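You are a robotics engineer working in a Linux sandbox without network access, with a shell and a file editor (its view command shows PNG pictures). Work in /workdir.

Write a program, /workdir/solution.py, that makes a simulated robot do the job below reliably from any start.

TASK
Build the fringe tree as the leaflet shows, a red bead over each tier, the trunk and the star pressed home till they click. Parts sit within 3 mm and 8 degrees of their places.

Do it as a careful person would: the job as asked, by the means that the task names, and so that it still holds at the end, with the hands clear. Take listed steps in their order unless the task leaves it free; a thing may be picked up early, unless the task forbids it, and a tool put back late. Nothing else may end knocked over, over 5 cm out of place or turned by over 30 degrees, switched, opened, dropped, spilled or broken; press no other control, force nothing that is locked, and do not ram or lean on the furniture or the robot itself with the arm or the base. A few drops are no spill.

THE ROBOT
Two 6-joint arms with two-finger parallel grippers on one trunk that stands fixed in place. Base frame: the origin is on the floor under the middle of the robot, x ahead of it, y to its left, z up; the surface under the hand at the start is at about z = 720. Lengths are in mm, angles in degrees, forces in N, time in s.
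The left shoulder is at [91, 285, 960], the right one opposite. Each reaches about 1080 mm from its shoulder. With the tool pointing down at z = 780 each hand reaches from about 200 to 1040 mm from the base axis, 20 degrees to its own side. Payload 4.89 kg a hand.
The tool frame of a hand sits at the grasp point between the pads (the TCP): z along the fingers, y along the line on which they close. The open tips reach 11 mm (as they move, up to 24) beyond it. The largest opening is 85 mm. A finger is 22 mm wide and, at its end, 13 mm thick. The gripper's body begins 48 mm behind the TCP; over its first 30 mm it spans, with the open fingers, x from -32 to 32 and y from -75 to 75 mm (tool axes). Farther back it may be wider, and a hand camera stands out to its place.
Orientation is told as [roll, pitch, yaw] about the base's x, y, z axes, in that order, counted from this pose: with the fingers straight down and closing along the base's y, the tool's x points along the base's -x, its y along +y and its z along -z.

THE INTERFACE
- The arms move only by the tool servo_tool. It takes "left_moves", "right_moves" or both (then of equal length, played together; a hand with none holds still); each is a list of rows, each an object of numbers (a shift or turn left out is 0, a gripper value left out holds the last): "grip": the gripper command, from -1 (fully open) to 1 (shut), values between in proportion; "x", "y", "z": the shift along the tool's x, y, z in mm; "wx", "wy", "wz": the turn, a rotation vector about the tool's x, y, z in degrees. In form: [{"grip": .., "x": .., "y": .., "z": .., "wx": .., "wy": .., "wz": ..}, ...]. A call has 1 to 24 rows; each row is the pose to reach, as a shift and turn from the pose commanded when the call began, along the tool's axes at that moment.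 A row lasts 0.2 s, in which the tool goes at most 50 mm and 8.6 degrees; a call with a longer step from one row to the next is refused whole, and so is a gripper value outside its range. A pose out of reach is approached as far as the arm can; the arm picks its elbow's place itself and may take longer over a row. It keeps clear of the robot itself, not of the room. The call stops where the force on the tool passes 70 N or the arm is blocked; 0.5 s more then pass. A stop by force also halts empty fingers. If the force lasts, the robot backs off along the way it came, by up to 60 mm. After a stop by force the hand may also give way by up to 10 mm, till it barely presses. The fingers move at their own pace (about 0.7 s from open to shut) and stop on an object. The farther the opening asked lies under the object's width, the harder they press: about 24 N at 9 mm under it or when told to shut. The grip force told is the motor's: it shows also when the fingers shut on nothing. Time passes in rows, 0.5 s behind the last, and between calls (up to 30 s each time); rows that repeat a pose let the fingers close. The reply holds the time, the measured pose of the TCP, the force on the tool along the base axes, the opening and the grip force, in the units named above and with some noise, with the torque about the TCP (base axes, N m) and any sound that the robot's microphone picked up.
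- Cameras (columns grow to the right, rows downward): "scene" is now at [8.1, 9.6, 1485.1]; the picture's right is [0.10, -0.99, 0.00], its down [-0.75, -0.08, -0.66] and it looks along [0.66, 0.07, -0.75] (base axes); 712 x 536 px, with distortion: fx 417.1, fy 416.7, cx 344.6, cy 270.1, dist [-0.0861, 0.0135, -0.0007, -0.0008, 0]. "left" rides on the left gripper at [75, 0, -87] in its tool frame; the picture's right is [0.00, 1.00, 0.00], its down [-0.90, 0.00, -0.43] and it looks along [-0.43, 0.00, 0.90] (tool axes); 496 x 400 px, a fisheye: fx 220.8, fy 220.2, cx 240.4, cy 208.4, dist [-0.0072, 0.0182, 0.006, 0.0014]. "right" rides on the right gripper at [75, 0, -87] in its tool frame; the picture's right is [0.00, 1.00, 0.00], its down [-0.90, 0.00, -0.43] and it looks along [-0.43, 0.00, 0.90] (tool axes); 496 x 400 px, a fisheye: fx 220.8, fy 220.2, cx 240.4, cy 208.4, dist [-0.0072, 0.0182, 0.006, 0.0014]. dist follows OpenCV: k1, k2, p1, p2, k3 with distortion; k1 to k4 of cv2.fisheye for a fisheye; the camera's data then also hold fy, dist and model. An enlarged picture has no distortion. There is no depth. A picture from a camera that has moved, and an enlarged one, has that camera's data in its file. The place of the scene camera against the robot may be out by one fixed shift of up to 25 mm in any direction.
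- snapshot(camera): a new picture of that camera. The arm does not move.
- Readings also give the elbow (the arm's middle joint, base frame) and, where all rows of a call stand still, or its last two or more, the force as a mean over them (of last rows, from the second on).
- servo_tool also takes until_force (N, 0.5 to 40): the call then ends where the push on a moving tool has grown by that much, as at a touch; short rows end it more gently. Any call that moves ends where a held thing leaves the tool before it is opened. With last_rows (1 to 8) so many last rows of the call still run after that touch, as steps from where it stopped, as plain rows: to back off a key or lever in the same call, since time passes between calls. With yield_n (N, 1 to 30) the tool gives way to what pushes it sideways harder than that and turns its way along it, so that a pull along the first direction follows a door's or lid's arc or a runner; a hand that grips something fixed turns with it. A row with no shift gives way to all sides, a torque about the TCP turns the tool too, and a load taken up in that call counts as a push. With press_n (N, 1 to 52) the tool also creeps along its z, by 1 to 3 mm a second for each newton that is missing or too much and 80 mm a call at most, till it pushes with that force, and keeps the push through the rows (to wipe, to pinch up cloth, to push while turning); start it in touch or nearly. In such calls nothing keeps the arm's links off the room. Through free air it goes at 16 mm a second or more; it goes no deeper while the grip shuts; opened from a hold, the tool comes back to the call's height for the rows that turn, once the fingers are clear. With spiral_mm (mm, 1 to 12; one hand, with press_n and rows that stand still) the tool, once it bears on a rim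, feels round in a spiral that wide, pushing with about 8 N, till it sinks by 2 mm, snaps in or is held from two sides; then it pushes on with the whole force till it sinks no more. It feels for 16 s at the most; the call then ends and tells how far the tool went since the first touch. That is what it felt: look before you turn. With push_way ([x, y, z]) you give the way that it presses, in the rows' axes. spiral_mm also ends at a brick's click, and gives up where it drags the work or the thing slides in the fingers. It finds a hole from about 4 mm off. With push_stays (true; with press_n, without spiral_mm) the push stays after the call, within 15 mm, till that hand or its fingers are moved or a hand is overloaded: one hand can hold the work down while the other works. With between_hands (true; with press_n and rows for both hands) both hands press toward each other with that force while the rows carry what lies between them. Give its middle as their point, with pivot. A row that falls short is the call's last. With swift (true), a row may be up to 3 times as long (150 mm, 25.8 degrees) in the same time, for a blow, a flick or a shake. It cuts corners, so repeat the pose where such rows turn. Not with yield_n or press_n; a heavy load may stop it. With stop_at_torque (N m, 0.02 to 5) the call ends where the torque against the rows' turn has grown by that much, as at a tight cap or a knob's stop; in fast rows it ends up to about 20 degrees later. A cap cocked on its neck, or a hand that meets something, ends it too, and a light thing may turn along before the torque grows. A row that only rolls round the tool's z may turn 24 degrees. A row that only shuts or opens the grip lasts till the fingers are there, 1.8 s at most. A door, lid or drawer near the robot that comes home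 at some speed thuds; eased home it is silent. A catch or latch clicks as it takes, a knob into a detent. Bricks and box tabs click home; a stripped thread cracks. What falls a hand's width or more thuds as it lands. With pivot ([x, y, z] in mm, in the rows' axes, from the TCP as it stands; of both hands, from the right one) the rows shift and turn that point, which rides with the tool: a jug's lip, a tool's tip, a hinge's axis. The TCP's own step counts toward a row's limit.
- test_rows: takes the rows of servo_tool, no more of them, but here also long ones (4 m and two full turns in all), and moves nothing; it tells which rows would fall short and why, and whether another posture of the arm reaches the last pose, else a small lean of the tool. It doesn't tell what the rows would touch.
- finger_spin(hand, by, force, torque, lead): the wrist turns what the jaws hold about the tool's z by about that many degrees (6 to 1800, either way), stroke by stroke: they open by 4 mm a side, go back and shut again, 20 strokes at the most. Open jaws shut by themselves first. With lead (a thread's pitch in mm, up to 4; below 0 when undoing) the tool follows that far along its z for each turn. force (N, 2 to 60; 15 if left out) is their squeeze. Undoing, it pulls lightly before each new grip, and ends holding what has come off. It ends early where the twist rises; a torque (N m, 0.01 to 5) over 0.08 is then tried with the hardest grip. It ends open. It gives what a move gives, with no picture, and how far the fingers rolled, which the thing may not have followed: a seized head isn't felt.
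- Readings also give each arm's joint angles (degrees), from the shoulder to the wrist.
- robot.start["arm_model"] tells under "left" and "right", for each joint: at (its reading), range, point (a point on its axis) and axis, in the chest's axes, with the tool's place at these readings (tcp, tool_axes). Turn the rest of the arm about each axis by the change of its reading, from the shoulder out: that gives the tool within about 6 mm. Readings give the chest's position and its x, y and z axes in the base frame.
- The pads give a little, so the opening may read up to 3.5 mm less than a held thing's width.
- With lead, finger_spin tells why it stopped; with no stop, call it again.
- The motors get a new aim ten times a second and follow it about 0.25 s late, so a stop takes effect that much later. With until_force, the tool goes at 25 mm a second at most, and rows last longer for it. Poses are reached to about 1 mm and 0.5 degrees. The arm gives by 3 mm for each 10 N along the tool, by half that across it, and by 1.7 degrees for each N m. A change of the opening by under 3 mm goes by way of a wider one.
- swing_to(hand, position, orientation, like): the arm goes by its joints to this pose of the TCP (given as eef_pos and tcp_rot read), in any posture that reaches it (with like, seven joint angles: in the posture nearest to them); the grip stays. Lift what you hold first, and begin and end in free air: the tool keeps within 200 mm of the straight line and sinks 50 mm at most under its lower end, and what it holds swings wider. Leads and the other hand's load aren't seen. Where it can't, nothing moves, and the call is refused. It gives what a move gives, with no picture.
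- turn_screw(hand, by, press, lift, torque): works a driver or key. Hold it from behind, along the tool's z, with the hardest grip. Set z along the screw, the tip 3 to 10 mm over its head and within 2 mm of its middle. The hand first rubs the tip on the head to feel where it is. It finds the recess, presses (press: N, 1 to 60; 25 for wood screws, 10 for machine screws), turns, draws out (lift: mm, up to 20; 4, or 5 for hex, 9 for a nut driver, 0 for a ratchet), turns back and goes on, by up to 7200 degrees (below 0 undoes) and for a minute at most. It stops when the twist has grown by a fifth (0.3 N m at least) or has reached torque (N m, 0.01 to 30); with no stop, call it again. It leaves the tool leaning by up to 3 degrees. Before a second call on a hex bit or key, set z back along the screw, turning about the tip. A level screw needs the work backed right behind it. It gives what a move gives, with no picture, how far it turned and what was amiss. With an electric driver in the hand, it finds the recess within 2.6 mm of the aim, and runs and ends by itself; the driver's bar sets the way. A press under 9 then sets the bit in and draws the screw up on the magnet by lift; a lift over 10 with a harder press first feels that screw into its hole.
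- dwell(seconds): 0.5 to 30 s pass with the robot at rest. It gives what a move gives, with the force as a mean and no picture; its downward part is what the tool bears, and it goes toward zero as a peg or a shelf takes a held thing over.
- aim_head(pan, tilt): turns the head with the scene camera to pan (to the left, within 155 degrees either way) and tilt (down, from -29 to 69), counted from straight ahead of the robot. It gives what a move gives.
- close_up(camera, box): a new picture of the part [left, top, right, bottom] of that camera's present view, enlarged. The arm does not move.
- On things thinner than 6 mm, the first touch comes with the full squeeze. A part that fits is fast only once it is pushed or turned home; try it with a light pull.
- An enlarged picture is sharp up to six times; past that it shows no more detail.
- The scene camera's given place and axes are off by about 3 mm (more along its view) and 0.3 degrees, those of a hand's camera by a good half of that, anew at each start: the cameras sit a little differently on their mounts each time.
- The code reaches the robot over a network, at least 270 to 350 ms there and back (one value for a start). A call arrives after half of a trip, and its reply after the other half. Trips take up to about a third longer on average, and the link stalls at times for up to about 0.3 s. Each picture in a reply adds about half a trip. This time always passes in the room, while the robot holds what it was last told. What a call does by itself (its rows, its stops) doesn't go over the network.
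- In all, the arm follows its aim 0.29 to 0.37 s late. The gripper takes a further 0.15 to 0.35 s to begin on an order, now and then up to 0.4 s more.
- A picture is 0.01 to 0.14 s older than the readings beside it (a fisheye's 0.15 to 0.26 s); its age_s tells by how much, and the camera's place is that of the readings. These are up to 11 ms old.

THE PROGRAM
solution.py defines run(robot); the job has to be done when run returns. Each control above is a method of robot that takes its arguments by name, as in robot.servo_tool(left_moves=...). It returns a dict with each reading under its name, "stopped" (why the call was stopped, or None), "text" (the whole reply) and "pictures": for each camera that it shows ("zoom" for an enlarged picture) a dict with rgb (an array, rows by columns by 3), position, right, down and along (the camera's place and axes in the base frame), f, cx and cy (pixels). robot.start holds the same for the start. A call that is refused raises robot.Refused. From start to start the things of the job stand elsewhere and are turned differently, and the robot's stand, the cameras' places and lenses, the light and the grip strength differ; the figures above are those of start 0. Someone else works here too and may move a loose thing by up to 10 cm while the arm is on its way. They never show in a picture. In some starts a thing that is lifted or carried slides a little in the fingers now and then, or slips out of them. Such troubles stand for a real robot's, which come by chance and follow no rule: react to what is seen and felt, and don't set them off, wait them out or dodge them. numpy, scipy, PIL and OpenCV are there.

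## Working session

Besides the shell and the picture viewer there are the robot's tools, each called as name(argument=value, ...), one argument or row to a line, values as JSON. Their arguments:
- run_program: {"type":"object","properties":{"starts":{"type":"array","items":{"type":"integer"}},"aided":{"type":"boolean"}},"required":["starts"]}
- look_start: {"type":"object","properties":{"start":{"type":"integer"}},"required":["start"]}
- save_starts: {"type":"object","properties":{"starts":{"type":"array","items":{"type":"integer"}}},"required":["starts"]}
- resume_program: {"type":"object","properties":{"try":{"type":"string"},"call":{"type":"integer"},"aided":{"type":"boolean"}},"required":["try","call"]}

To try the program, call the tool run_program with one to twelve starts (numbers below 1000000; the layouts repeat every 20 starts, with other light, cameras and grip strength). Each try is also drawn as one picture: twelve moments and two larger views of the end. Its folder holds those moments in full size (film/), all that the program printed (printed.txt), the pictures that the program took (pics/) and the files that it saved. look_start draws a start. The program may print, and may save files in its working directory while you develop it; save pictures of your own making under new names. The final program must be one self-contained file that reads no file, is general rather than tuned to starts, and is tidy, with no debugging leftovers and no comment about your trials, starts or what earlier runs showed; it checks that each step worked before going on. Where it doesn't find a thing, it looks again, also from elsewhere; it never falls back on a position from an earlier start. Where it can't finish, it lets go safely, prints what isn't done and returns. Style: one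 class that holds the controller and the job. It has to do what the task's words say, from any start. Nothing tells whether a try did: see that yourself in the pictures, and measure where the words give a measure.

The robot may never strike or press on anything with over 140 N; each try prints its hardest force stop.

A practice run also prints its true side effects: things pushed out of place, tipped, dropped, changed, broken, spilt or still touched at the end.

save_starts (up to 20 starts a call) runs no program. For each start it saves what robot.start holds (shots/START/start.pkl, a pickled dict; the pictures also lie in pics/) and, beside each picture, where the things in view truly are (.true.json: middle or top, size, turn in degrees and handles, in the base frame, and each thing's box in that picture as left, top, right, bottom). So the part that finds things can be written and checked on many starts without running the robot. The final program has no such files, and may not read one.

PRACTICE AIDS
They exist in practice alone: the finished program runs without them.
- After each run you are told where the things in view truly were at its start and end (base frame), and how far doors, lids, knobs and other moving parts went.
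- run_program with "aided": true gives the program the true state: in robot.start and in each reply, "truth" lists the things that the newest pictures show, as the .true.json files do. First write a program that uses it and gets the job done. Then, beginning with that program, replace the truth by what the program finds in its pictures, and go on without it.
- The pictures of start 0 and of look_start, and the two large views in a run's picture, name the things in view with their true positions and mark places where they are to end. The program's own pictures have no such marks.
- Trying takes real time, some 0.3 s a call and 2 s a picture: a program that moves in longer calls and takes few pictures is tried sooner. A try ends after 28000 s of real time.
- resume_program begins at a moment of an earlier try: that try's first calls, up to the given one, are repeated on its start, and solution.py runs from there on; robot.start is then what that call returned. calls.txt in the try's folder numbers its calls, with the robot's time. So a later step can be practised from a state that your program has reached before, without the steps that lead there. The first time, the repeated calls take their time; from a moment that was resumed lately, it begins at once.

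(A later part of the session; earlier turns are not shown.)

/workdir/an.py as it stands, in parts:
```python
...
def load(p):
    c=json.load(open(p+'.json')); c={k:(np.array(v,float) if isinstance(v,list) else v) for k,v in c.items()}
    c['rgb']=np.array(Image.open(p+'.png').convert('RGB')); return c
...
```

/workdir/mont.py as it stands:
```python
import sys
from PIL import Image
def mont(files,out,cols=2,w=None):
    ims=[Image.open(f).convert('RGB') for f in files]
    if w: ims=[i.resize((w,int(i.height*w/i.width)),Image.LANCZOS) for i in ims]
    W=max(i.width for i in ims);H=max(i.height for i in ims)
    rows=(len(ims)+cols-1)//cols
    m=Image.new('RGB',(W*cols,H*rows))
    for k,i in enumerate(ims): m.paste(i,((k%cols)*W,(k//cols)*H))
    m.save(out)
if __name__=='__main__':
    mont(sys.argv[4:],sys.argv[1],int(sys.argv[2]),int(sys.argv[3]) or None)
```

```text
truly, at the start (base frame, mm): tree stand middle [590.0, 101.0, 743.0], turned -89.0 degrees; largest fringe tier middle [766.0, -41.0, 744.0], turned 125.0 degrees; spacer bead middle [446.0, 333.0, 727.0], turned 28.0 degrees; large fringe tier middle [563.0, 266.0, 742.0], turned -13.0 degrees; spacer bead middle [430.0, 106.0, 727.0], turned -175.0 degrees; medium fringe tier middle [556.0, -80.0, 740.0], turned 49.0 degrees; spacer bead middle [452.0, -56.0, 727.0], turned 137.0 degrees; small fringe tier middle [695.0, 427.0, 738.0], turned -28.0 degrees; spacer bead middle [346.0, 434.0, 727.0], turned -98.0 degrees; smallest fringe tier middle [384.0, -228.0, 736.0], turned 41.0 degrees; spacer bead middle [728.0, 267.0, 727.0], turned -93.0 degrees; tree trunk middle [698.0, -247.0, 832.0], turned -65.0 degrees; wooden star middle [626.0, -281.0, 779.0], turned -65.0 degrees; trunk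 holder middle [662.0, -264.0, 740.0], turned -65.0 degrees
truly, at the end (base frame, mm): tree stand middle [590.0, 101.0, 743.0], turned -89.0 degrees; largest fringe tier middle [766.0, -41.0, 744.0], turned 125.0 degrees; spacer bead middle [446.0, 333.0, 727.0], turned 28.0 degrees; large fringe tier middle [563.0, 266.0, 742.0], turned -13.0 degrees; spacer bead middle [430.0, 106.0, 727.0], turned -175.0 degrees; medium fringe tier middle [556.0, -80.0, 740.0], turned 49.0 degrees; spacer bead middle [452.0, -56.0, 727.0], turned 137.0 degrees; small fringe tier middle [695.0, 427.0, 738.0], turned -28.0 degrees; spacer bead middle [346.0, 434.0, 727.0], turned -98.0 degrees; smallest fringe tier middle [384.0, -228.0, 736.0], turned 41.0 degrees; spacer bead middle [728.0, 267.0, 727.0], turned -93.0 degrees; tree trunk middle [698.0, -247.0, 832.0], turned -65.0 degrees; wooden star middle [626.0, -281.0, 779.0], turned -65.0 degrees; orange cord arch middle [615.0, 709.0, 798.0], turned 0.0 degrees
rr [ 0.3 -1.1  2.9] [0.1 0.1 0.1] F [0.4, -0.6, -0.6] w 85.0 0.0 
{'stopped': None, 'text': 'right hand would fall short: row 1, 2, 3 (row 1: joint 3 at its end (1 is at the shoulder); short by 35.0 mm and 0.0 degrees; another posture of the arm reaches the last pose)', 'right hand would fall short': 'row 1, 2, 3 (row 1: joint 3 at its end (1 is at the shoulder); short by 35.0 mm and 0.0 degrees; another posture of the arm reaches the last pose)', 'truth': [{'name': 'tree stand', 'centre': [590.0, 101.0, 743.0], 'size': [125.0, 125.0, 46.0], 'yaw': -89.0, 'tilt': 0, 'foot_top_z': [720.0, 766.0]}, {'name': 'largest fringe tier', 'centre': [766.0, -41.0, 744.0], 'size': [134.0, 134.0, 48.0], 'yaw': 125.0, 'tilt': 0, 'foot_top_z': [720.0, 768.0]}, {'name': 'spacer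 bead', 'centre': [446.0, 333.0, 727.0], 'size': [21.0, 21.0, 15.0], 'yaw': 28.0, 'tilt': 0, 'foot_top_z': [720.0, 735.0]}, {'name': 'large fringe tier', 'centre': [563.0, 266.0, 742.0], 'size': [116.0, 116.0, 44.0], 'yaw': -13.0, 'tilt': 0, 'foot_top_z': [720.0, 764.0]}, {'name': 'spacer bead', 'centre': [430.0, 106.0, 727.0], 'size': [21.0, 21.0, 15.0], 'yaw': -175.0, 'tilt': 0, 'foot_top_z': [720.0, 735.0]}, {'name': 'medium fringe tier', 'centre': [556.0, -80.0, 740.0], 'size': [98.0, 98.0, 40.0], 'yaw': 49.0, 'tilt': 0, 'foot_top_z': [720.0, 760.0]}, {'name': 'spacer bead', 'centre': [452.0, -56.0, 727.0], 'size': [21.0, 21.0, 15.0], 'yaw': 137.0, 'tilt': 0, 'foot_top_z': [720.0, 735.0]}, {'name': 'small fringe tier', 'centre': [695.0, 427.0, 738.0], 'size': [79.0, 79.0, 36.0], 'yaw': -28.0, 'tilt': 0, 'foot_top_z': [720.0, 756.0]}, {'name': 'spacer bead', 'centre': [346.0, 434.0, 727.0], 'size': [21.0, 21.0, 15.0], 'yaw': -98.0, 'tilt': 0, 'foot_top_z': [720.0, 735.0]}, {'name': 'smallest fringe tier', 'centre': [384.0, -228.0, 736.0], 'size': [61.0, 61.0, 33.0], 'yaw': 41.0, 'tilt': 0, 'foot_top_z': [720.0, 753.0]}, {'name': 'spacer bead', 'centre': [728.0, 267.0, 727.0], 'size': [21.0, 21.0, 15.0], 'yaw': -93.0, 'tilt': 0, 'foot_top_z': [720.0, 735.0]}, {'name': 'tree trunk', 'centre': [698.0, -247.0, 832.0], 'size': [18.0, 18.0, 212.0], 'yaw': -65.0, 'tilt': 0, 'foot_top_z': [726.0, 938.0]}, {'name': 'wooden star', 'centre': [626.0, -281.0, 779.0], 'size': [53.0, 16.0, 59.0], 'yaw': -65.0, 'tilt': 0, 'foot_top_z': [750.0, 809.0]}, {'name': 'orange cord arch', 'centre': [615.0, 709.0, 798.0], 'size': [193.0, 12.0, 142.0], 'yaw': 0.0, 'tilt': 0, 'foot_top_z': [727.0, 869.0]}], 'pictures': {}}

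start 18: the program ran to its end; ended at 14 s after 7 calls; force stops 0; side effects: none; picture: runs/007_start18/film.png
truly, at the start (base frame, mm): tree stand middle [437.0, 95.0, 743.0], turned -125.0 degrees; largest fringe tier middle [420.0, -277.0, 744.0], turned -71.0 degrees; spacer bead middle [583.0, 180.0, 727.0], turned -68.0 degrees; large fringe tier middle [569.0, 292.0, 742.0], turned 93.0 degrees; spacer bead middle [684.0, 181.0, 727.0], turned -81.0 degrees; medium fringe tier middle [791.0, 21.0, 740.0], turned 83.0 degrees; spacer bead middle [427.0, 212.0, 727.0], turned -39.0 degrees; small fringe tier middle [353.0, 410.0, 738.0], turned 116.0 degrees; spacer bead middle [571.0, 59.0, 727.0], turned -177.0 degrees; smallest fringe tier middle [592.0, -240.0, 736.0], turned -154.0 degrees; spacer bead middle [472.0, 433.0, 727.0], turned 176.0 degrees; tree trunk middle [614.0, -87.0, 832.0], turned -59.0 degrees; wooden star middle [545.0, -128.0, 779.0], turned -59.0 degrees; tree leaflet middle [819.0, 425.0, 853.0], turned -93.0 degrees; trunk holder middle [579.0, -107.0, 740.0], turned -59.0 degrees; blue cord arch middle [565.0, 621.0, 770.0], turned 0.0 degrees
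truly, at the end (base frame, mm): tree stand middle [437.0, 95.0, 743.0], turned -125.0 degrees; largest fringe tier middle [420.0, -277.0, 744.0], turned -71.0 degrees; spacer bead middle [583.0, 180.0, 727.0], turned -68.0 degrees; large fringe tier middle [569.0, 292.0, 742.0], turned 93.0 degrees; spacer bead middle [684.0, 181.0, 727.0], turned -81.0 degrees; medium fringe tier middle [791.0, 21.0, 740.0], turned 83.0 degrees; spacer bead middle [427.0, 212.0, 727.0], turned -39.0 degrees; small fringe tier middle [353.0, 410.0, 738.0], turned 116.0 degrees; spacer bead middle [571.0, 59.0, 727.0], turned -177.0 degrees; smallest fringe tier middle [592.0, -240.0, 736.0], turned -154.0 degrees; spacer bead middle [472.0, 433.0, 727.0], turned 176.0 degrees; tree trunk middle [614.0, -87.0, 832.0], turned -59.0 degrees; wooden star middle [545.0, -128.0, 779.0], turned -59.0 degrees; orange cord arch middle [565.0, 709.0, 798.0], turned 0.0 degrees; green cord arch middle [565.0, 665.0, 784.0], turned 0.0 degrees; stone plinth middle [535.0, 900.0, 737.0], turned -90.0 degrees
 fall short': 'row 1, 2, 3 (row 1: joint 3 at its end (1 is at the shoulder); short by 32.0 mm and 0.0 degrees; another posture of the arm reaches the last pose)', 'truth': [{'name': 'tree stand', 'centre': [437.0, 95.0, 743.0], 'size': [125.0, 125.0, 46.0], 'yaw': -125.0, 'tilt': 0, 'foot_top_z': [720.0, 766.0]}, {'name': 'largest fringe tier', 'centre': [420.0, -277.0, 744.0], 'size': [134.0, 134.0, 48.0], 'yaw': -71.0, 'tilt': 0, 'foot_top_z': [720.0, 768.0]}, {'name': 'spacer bead', 'centre': [583.0, 180.0, 727.0], 'size': [21.0, 21.0, 15.0], 'yaw': -68.0, 'tilt': 0, 'foot_top_z': [720.0, 735.0]}, {'name': 'large fringe tier', 'centre': [569.0, 292.0, 742.0], 'size': [116.0, 116.0, 44.0],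 'yaw': 93.0, 'tilt': 0, 'foot_top_z': [720.0, 764.0]}, {'name': 'spacer bead', 'centre': [684.0, 181.0, 727.0], 'size': [21.0, 21.0, 15.0], 'yaw': -81.0, 'tilt': 0, 'foot_top_z': [720.0, 735.0]}, {'name': 'medium fringe tier', 'centre': [791.0, 21.0, 740.0], 'size': [98.0, 98.0, 40.0], 'yaw': 83.0, 'tilt': 0, 'foot_top_z': [720.0, 760.0]}, {'name': 'spacer bead', 'centre': [427.0, 212.0, 727.0], 'size': [21.0, 21.0, 15.0], 'yaw': -39.0, 'tilt': 0, 'foot_top_z': [720.0, 735.0]}, {'name': 'small fringe tier', 'centre': [353.0, 410.0, 738.0], 'size': [79.0, 79.0, 36.0], 'yaw': 116.0, 'tilt': 0, 'foot_top_z': [720.0, 756.0]}, {'name': 'spacer bead', 'centre': [571.0, 59.0, 727.0], 'size': [21.0, 21.0, 15.0], 'yaw': -177.0, 'tilt': 0, 'foot_top_z': [720.0, 735.0]}, {'name': 'smallest fringe tier', 'centre': [592.0, -240.0, 736.0], 'size': [61.0, 61.0, 33.0], 'yaw': -154.0, 'tilt': 0, 'foot_top_z': [720.0, 753.0]}, {'name': 'spacer bead', 'centre': [472.0, 433.0, 727.0], 'size': [21.0, 21.0, 15.0], 'yaw': 176.0, 'tilt': 0, 'foot_top_z': [720.0, 735.0]}, {'name': 'tree trunk', 'centre': [614.0, -87.0, 832.0], 'size': [18.0, 18.0, 212.0], 'yaw': -59.0, 'tilt': 0, 'foot_top_z': [726.0, 938.0]}, {'name': 'wooden star', 'centre': [545.0, -128.0, 779.0], 'size': [53.0, 16.0, 59.0], 'yaw': -59.0, 'tilt': 0, 'foot_top_z': [750.0, 809.0]}, {'name': 'orange cord arch', 'centre': [565.0, 709.0, 798.0], 'size': [193.0, 12.0, 142.0], 'yaw': 0.0, 'tilt': 0, 'foot_top_z': [727.0, 869.0]}, {'name': 'green cord arch', 'centre': [565.0, 665.0, 784.0], 'size': [137.0, 12.0, 114.0], 'yaw': 0.0, 'tilt': 0, 'foot_top_z': [727.0, 841.0]}, {'name': 'stone plinth', 'centre': [535.0, 900.0, 737.0], 'size': [250.0, 72.0, 34.0], 'yaw': -90.0, 'tilt': 0, 'foot_top_z': [720.0, 754.0]}], 'pictures': {}}
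```

```bash
cd /workdir; ls runs; cat $(ls -d runs/* | tail -1)/printed.txt | cut -c1-1200; python mont.py /tmp/a.png 3 600 $(ls runs/*/pics/*_scene.png | grep -v '000_\|00[2-6]_start' | head -9)
```

```text
002_start0
003_start0
004_start0
005_start0
006_start0
007_start0
007_start1
007_start10
007_start12
007_start16
007_start17
007_start18
007_start2
007_start3
007_start5
007_start7
007_start9
l 6.0 [ 380.  860. 1150.] err [-1.9 -2.2 -2.9] [0.2 0.1 0. ] F [-1.0, 0.1, 0.4] w 85.1 0.1 
r 12.6 [ 380. -860. 1150.] err [1.7 0.9 3.2] [ 0.2 -0.1  0.3] F [-0.1, -0.3, -0.3] w 85.1 0.1 
{'stopped': None, 'text': 'right hand would fall short: row 1, 2, 3 (row 1: joint 3 at its end (1 is at the shoulder); short by 36.0 mm and 0.0 degrees; another posture of the arm reaches the last pose)', 'right hand would fall short': 'row 1, 2, 3 (row 1: joint 3 at its end (1 is at the shoulder); short by 36.0 mm and 0.0 degrees; another posture of the arm reaches the last pose)', 'truth': [{'name': 'tree stand', 'centre': [525.0, 100.0, 743.0], 'size': [125.0, 125.0, 46.0], 'yaw': -90.0, 'tilt': 0, 'foot_top_z': [720.0, 766.0]}, {'name': 'largest fringe tier', 'centre': [713.0, 13.0, 744.0], 'size': [134.0, 134.0, 48.0], 'yaw': -81.0, 'tilt': 0, 'foot_top_z': [720.0, 768.0]}, {'name': 'spacer bead', 'centre': [339.0, 302.0, 727.0], 'size': [21.0, 21.0, 15.0], 'yaw': -52.0, 'tilt': 0, 'foot_top_z': [720.0, 735.0]}, {'name': 'large fringe tier', 'centre': [621.0, 256.0, 742.0], 'size': [116.0, 116.0, 44.0], 'yaw': 111.0, 'tilt': 0, 'foot_top_z': [720.0, 764.0]}, {'name': 'spacer bead', 'centre': [306.0, 201.0, 727.0], 'size': [21.0, 21.0, 15.0], 'yaw': -38.0, 'tilt': 0, 'foot_top_z': [720.0, 735.0]}, {'name': 'medium fringe tier', 'centre': [454.0, -51.0, 740.0], 'size': [98.0, 98
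```

View /tmp/a.png

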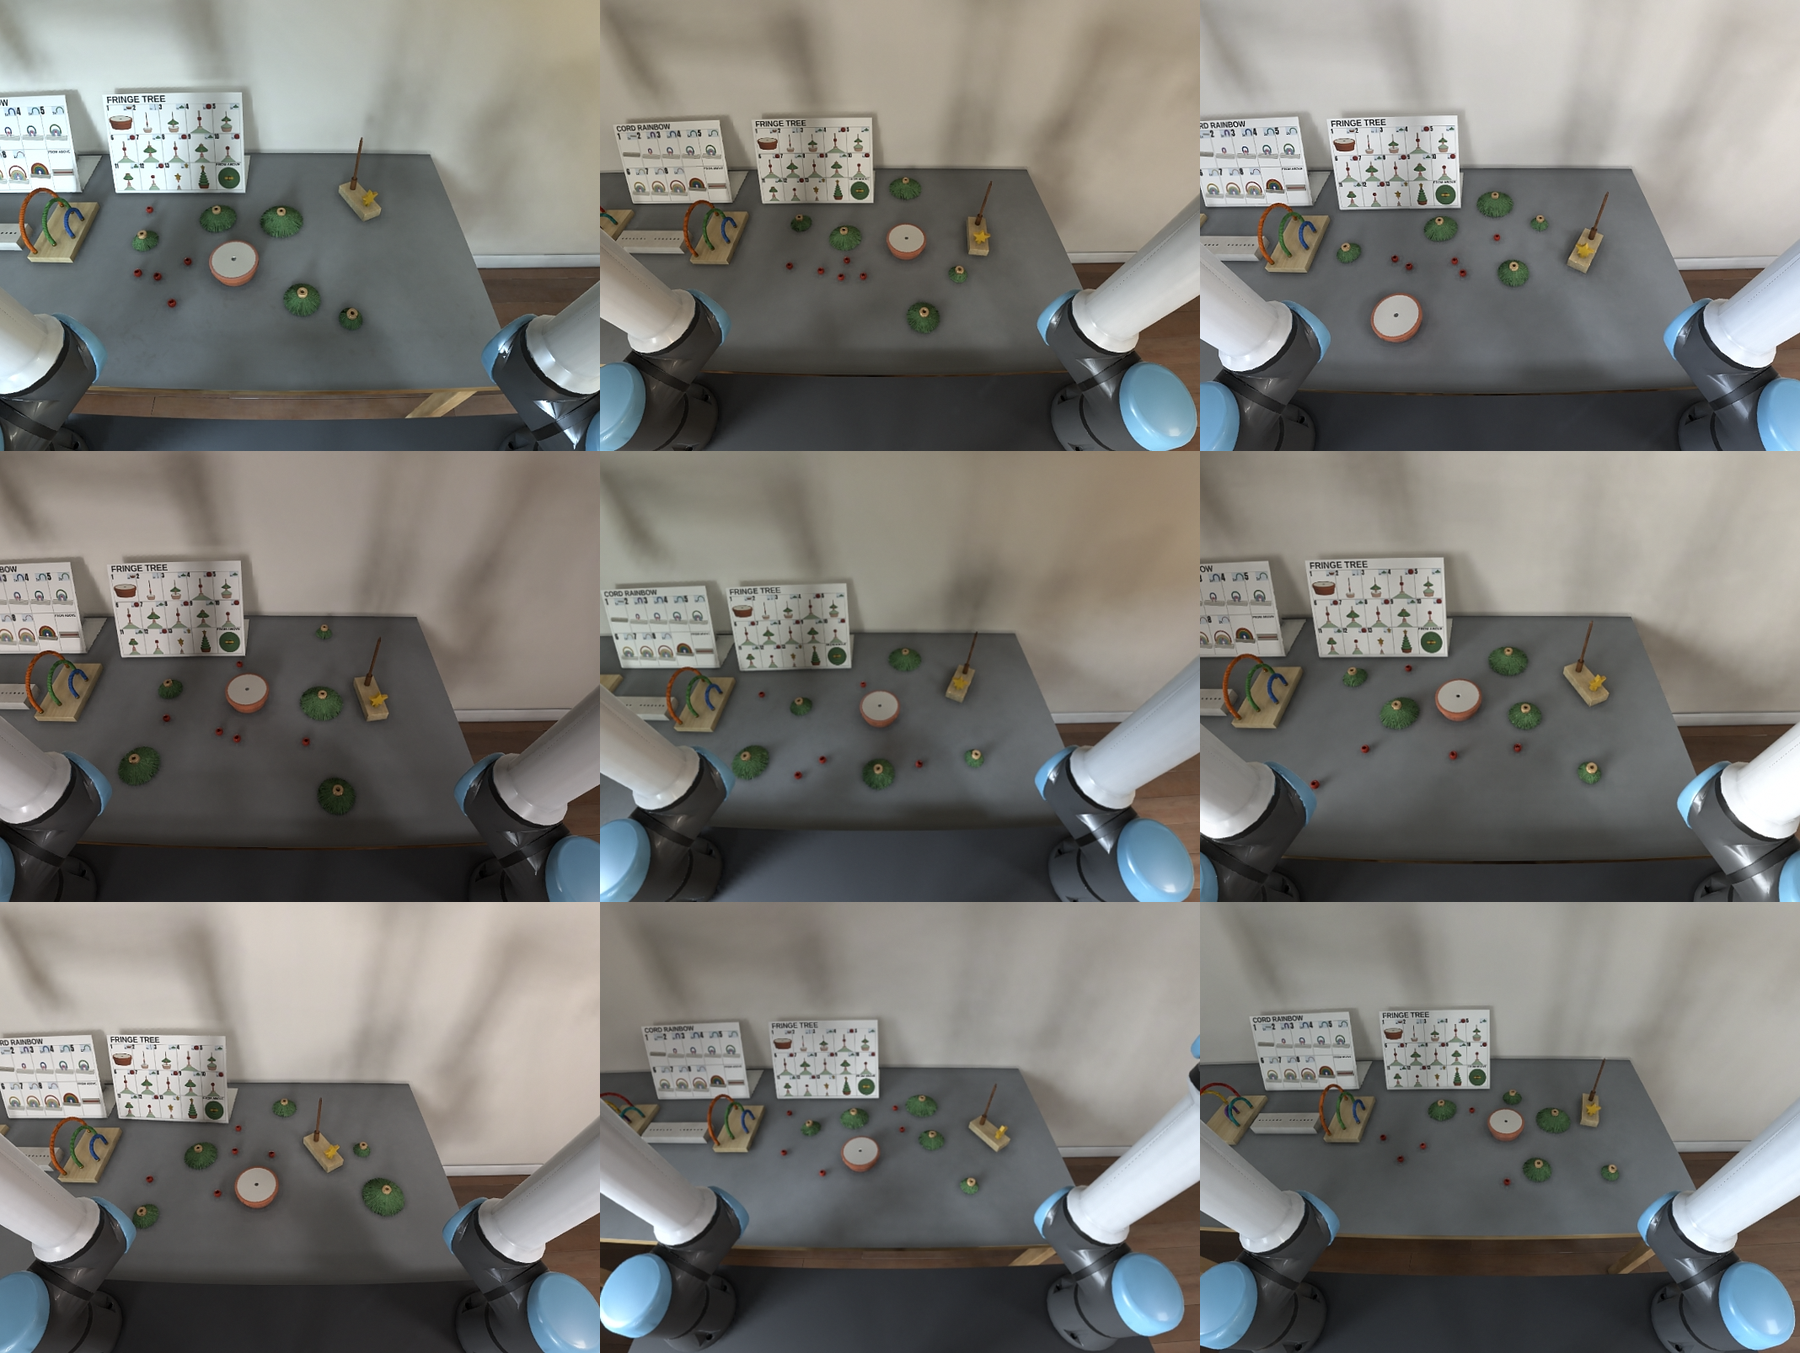

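```bash
cd /workdir; cat > seg.py <<'E'
from an import *
import glob
from scipy import ndimage as ndi
def chroma(rgb):
    l=np.log(rgb.astype('f4')+6); return np.dstack([l[...,0]-l[...,1],l[...,2]-l[...,1]]),l.mean(2)
out=[]
for d in sorted(glob.glob('runs/007*')):
    c=load(glob.glob(d+'/pics/007_scene.png')[0][:-4])
    im=cv2.GaussianBlur(c['rgb'].astype('f4'),(0,0),1.0)
    ch,L=chroma(im)
    ref=np.median(ch[250:420,200:520].reshape(-1,2),0); ch=ch-ref
    g=np.hypot(cv2.Sobel(L,cv2.CV_32F,1,0),cv2.Sobel(L,cv2.CV_32F,0,1))/8
    m=(g<.03)&(np.linalg.norm(ch,axis=2)<.16)
    m=ndi.binary_opening(m,np.ones((3,3)))
    lab,n=ndi.label(m); k=np.bincount(lab[250:420,200:520].ravel())[1:].argmax()+1
    t=lab==k
    o=c['rgb'].copy(); o[t]=o[t]//2+np.array([0,0,110],'u1')
    ch,_=chroma(cv2.GaussianBlur(c['rgb'].astype('f4'),(0,0),.6)); ch-=ref
    u,v=ch[...,0],ch[...,1]
    o[(u<-.14)&(v<-.14)]=(0,255,0)
    o[(u>.62)&(v>-.4)]=(255,0,0)
    o[(v<-.75)&(u<.45)&(u>0)]=(255,255,0)
    o[(u>.25)&(u<.62)&(v<-.1)&(v>-.75)]=(255,0,255)
    out.append(o[110:470,60:660]); print(d,ref.round(2))
Image.fromarray(np.vstack([np.hstack(out[i:i+3]) for i in range(0,12,3)])).save('/tmp/a.png')
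E
python seg.py
```

```text
Traceback (most recent call last):
  File "/workdir/seg.py", line 8, in <module>
    c=load(glob.glob(d+'/pics/007_scene.png')[0][:-4])
           ~~~~~~~~~~~~~~~~~~~~~~~~~~~~~~~~~~^^^
IndexError: list index out of range
```

View /tmp/a.png

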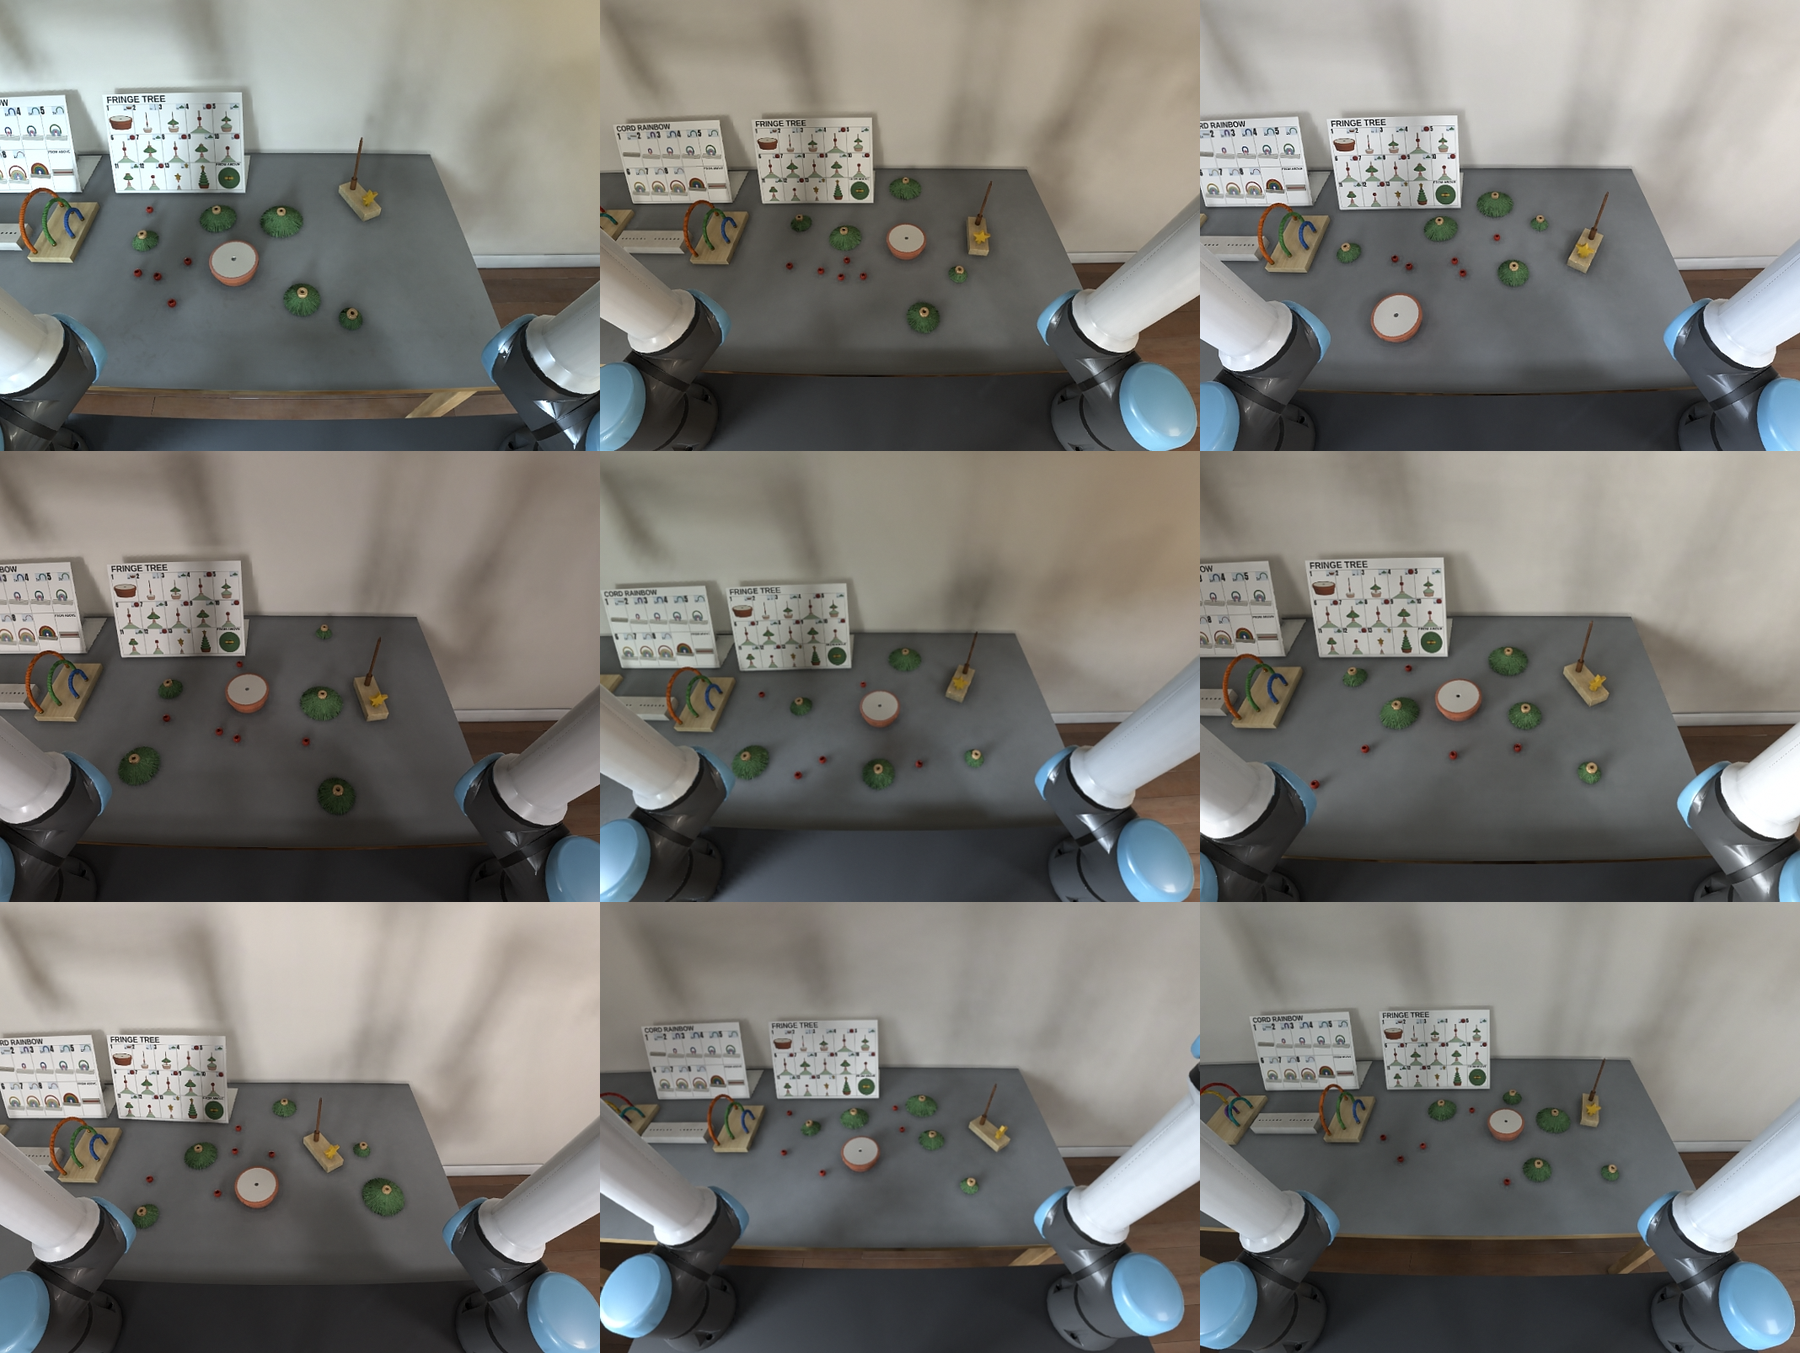

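```bash
cd /workdir; ls runs/007_start0/pics; sed -i "s#glob.glob(d+'/pics/007_scene.png')\[0\]#sorted(glob.glob(d+'/pics/*_scene.png'))[-1]#" seg.py; python seg.py
```

```text
000_left.json
000_left.png
000_right.json
000_right.png
000_scene.json
000_scene.png
008_scene.json
008_scene.png
runs/007_start0 [-0.06 -0.01]
runs/007_start1 [ 0.02 -0.06]
runs/007_start10 [-0.02  0.02]
runs/007_start12 [ 0.03 -0.02]
runs/007_start16 [-0.03 -0.  ]
runs/007_start17 [-0.02 -0.01]
runs/007_start18 [ 0.02 -0.02]
runs/007_start2 [-0.03  0.02]
runs/007_start3 [-0.04  0.01]
runs/007_start5 [-0.05  0.04]
runs/007_start7 [ 0.03 -0.06]
runs/007_start9 [-0.04 -0.01]
```

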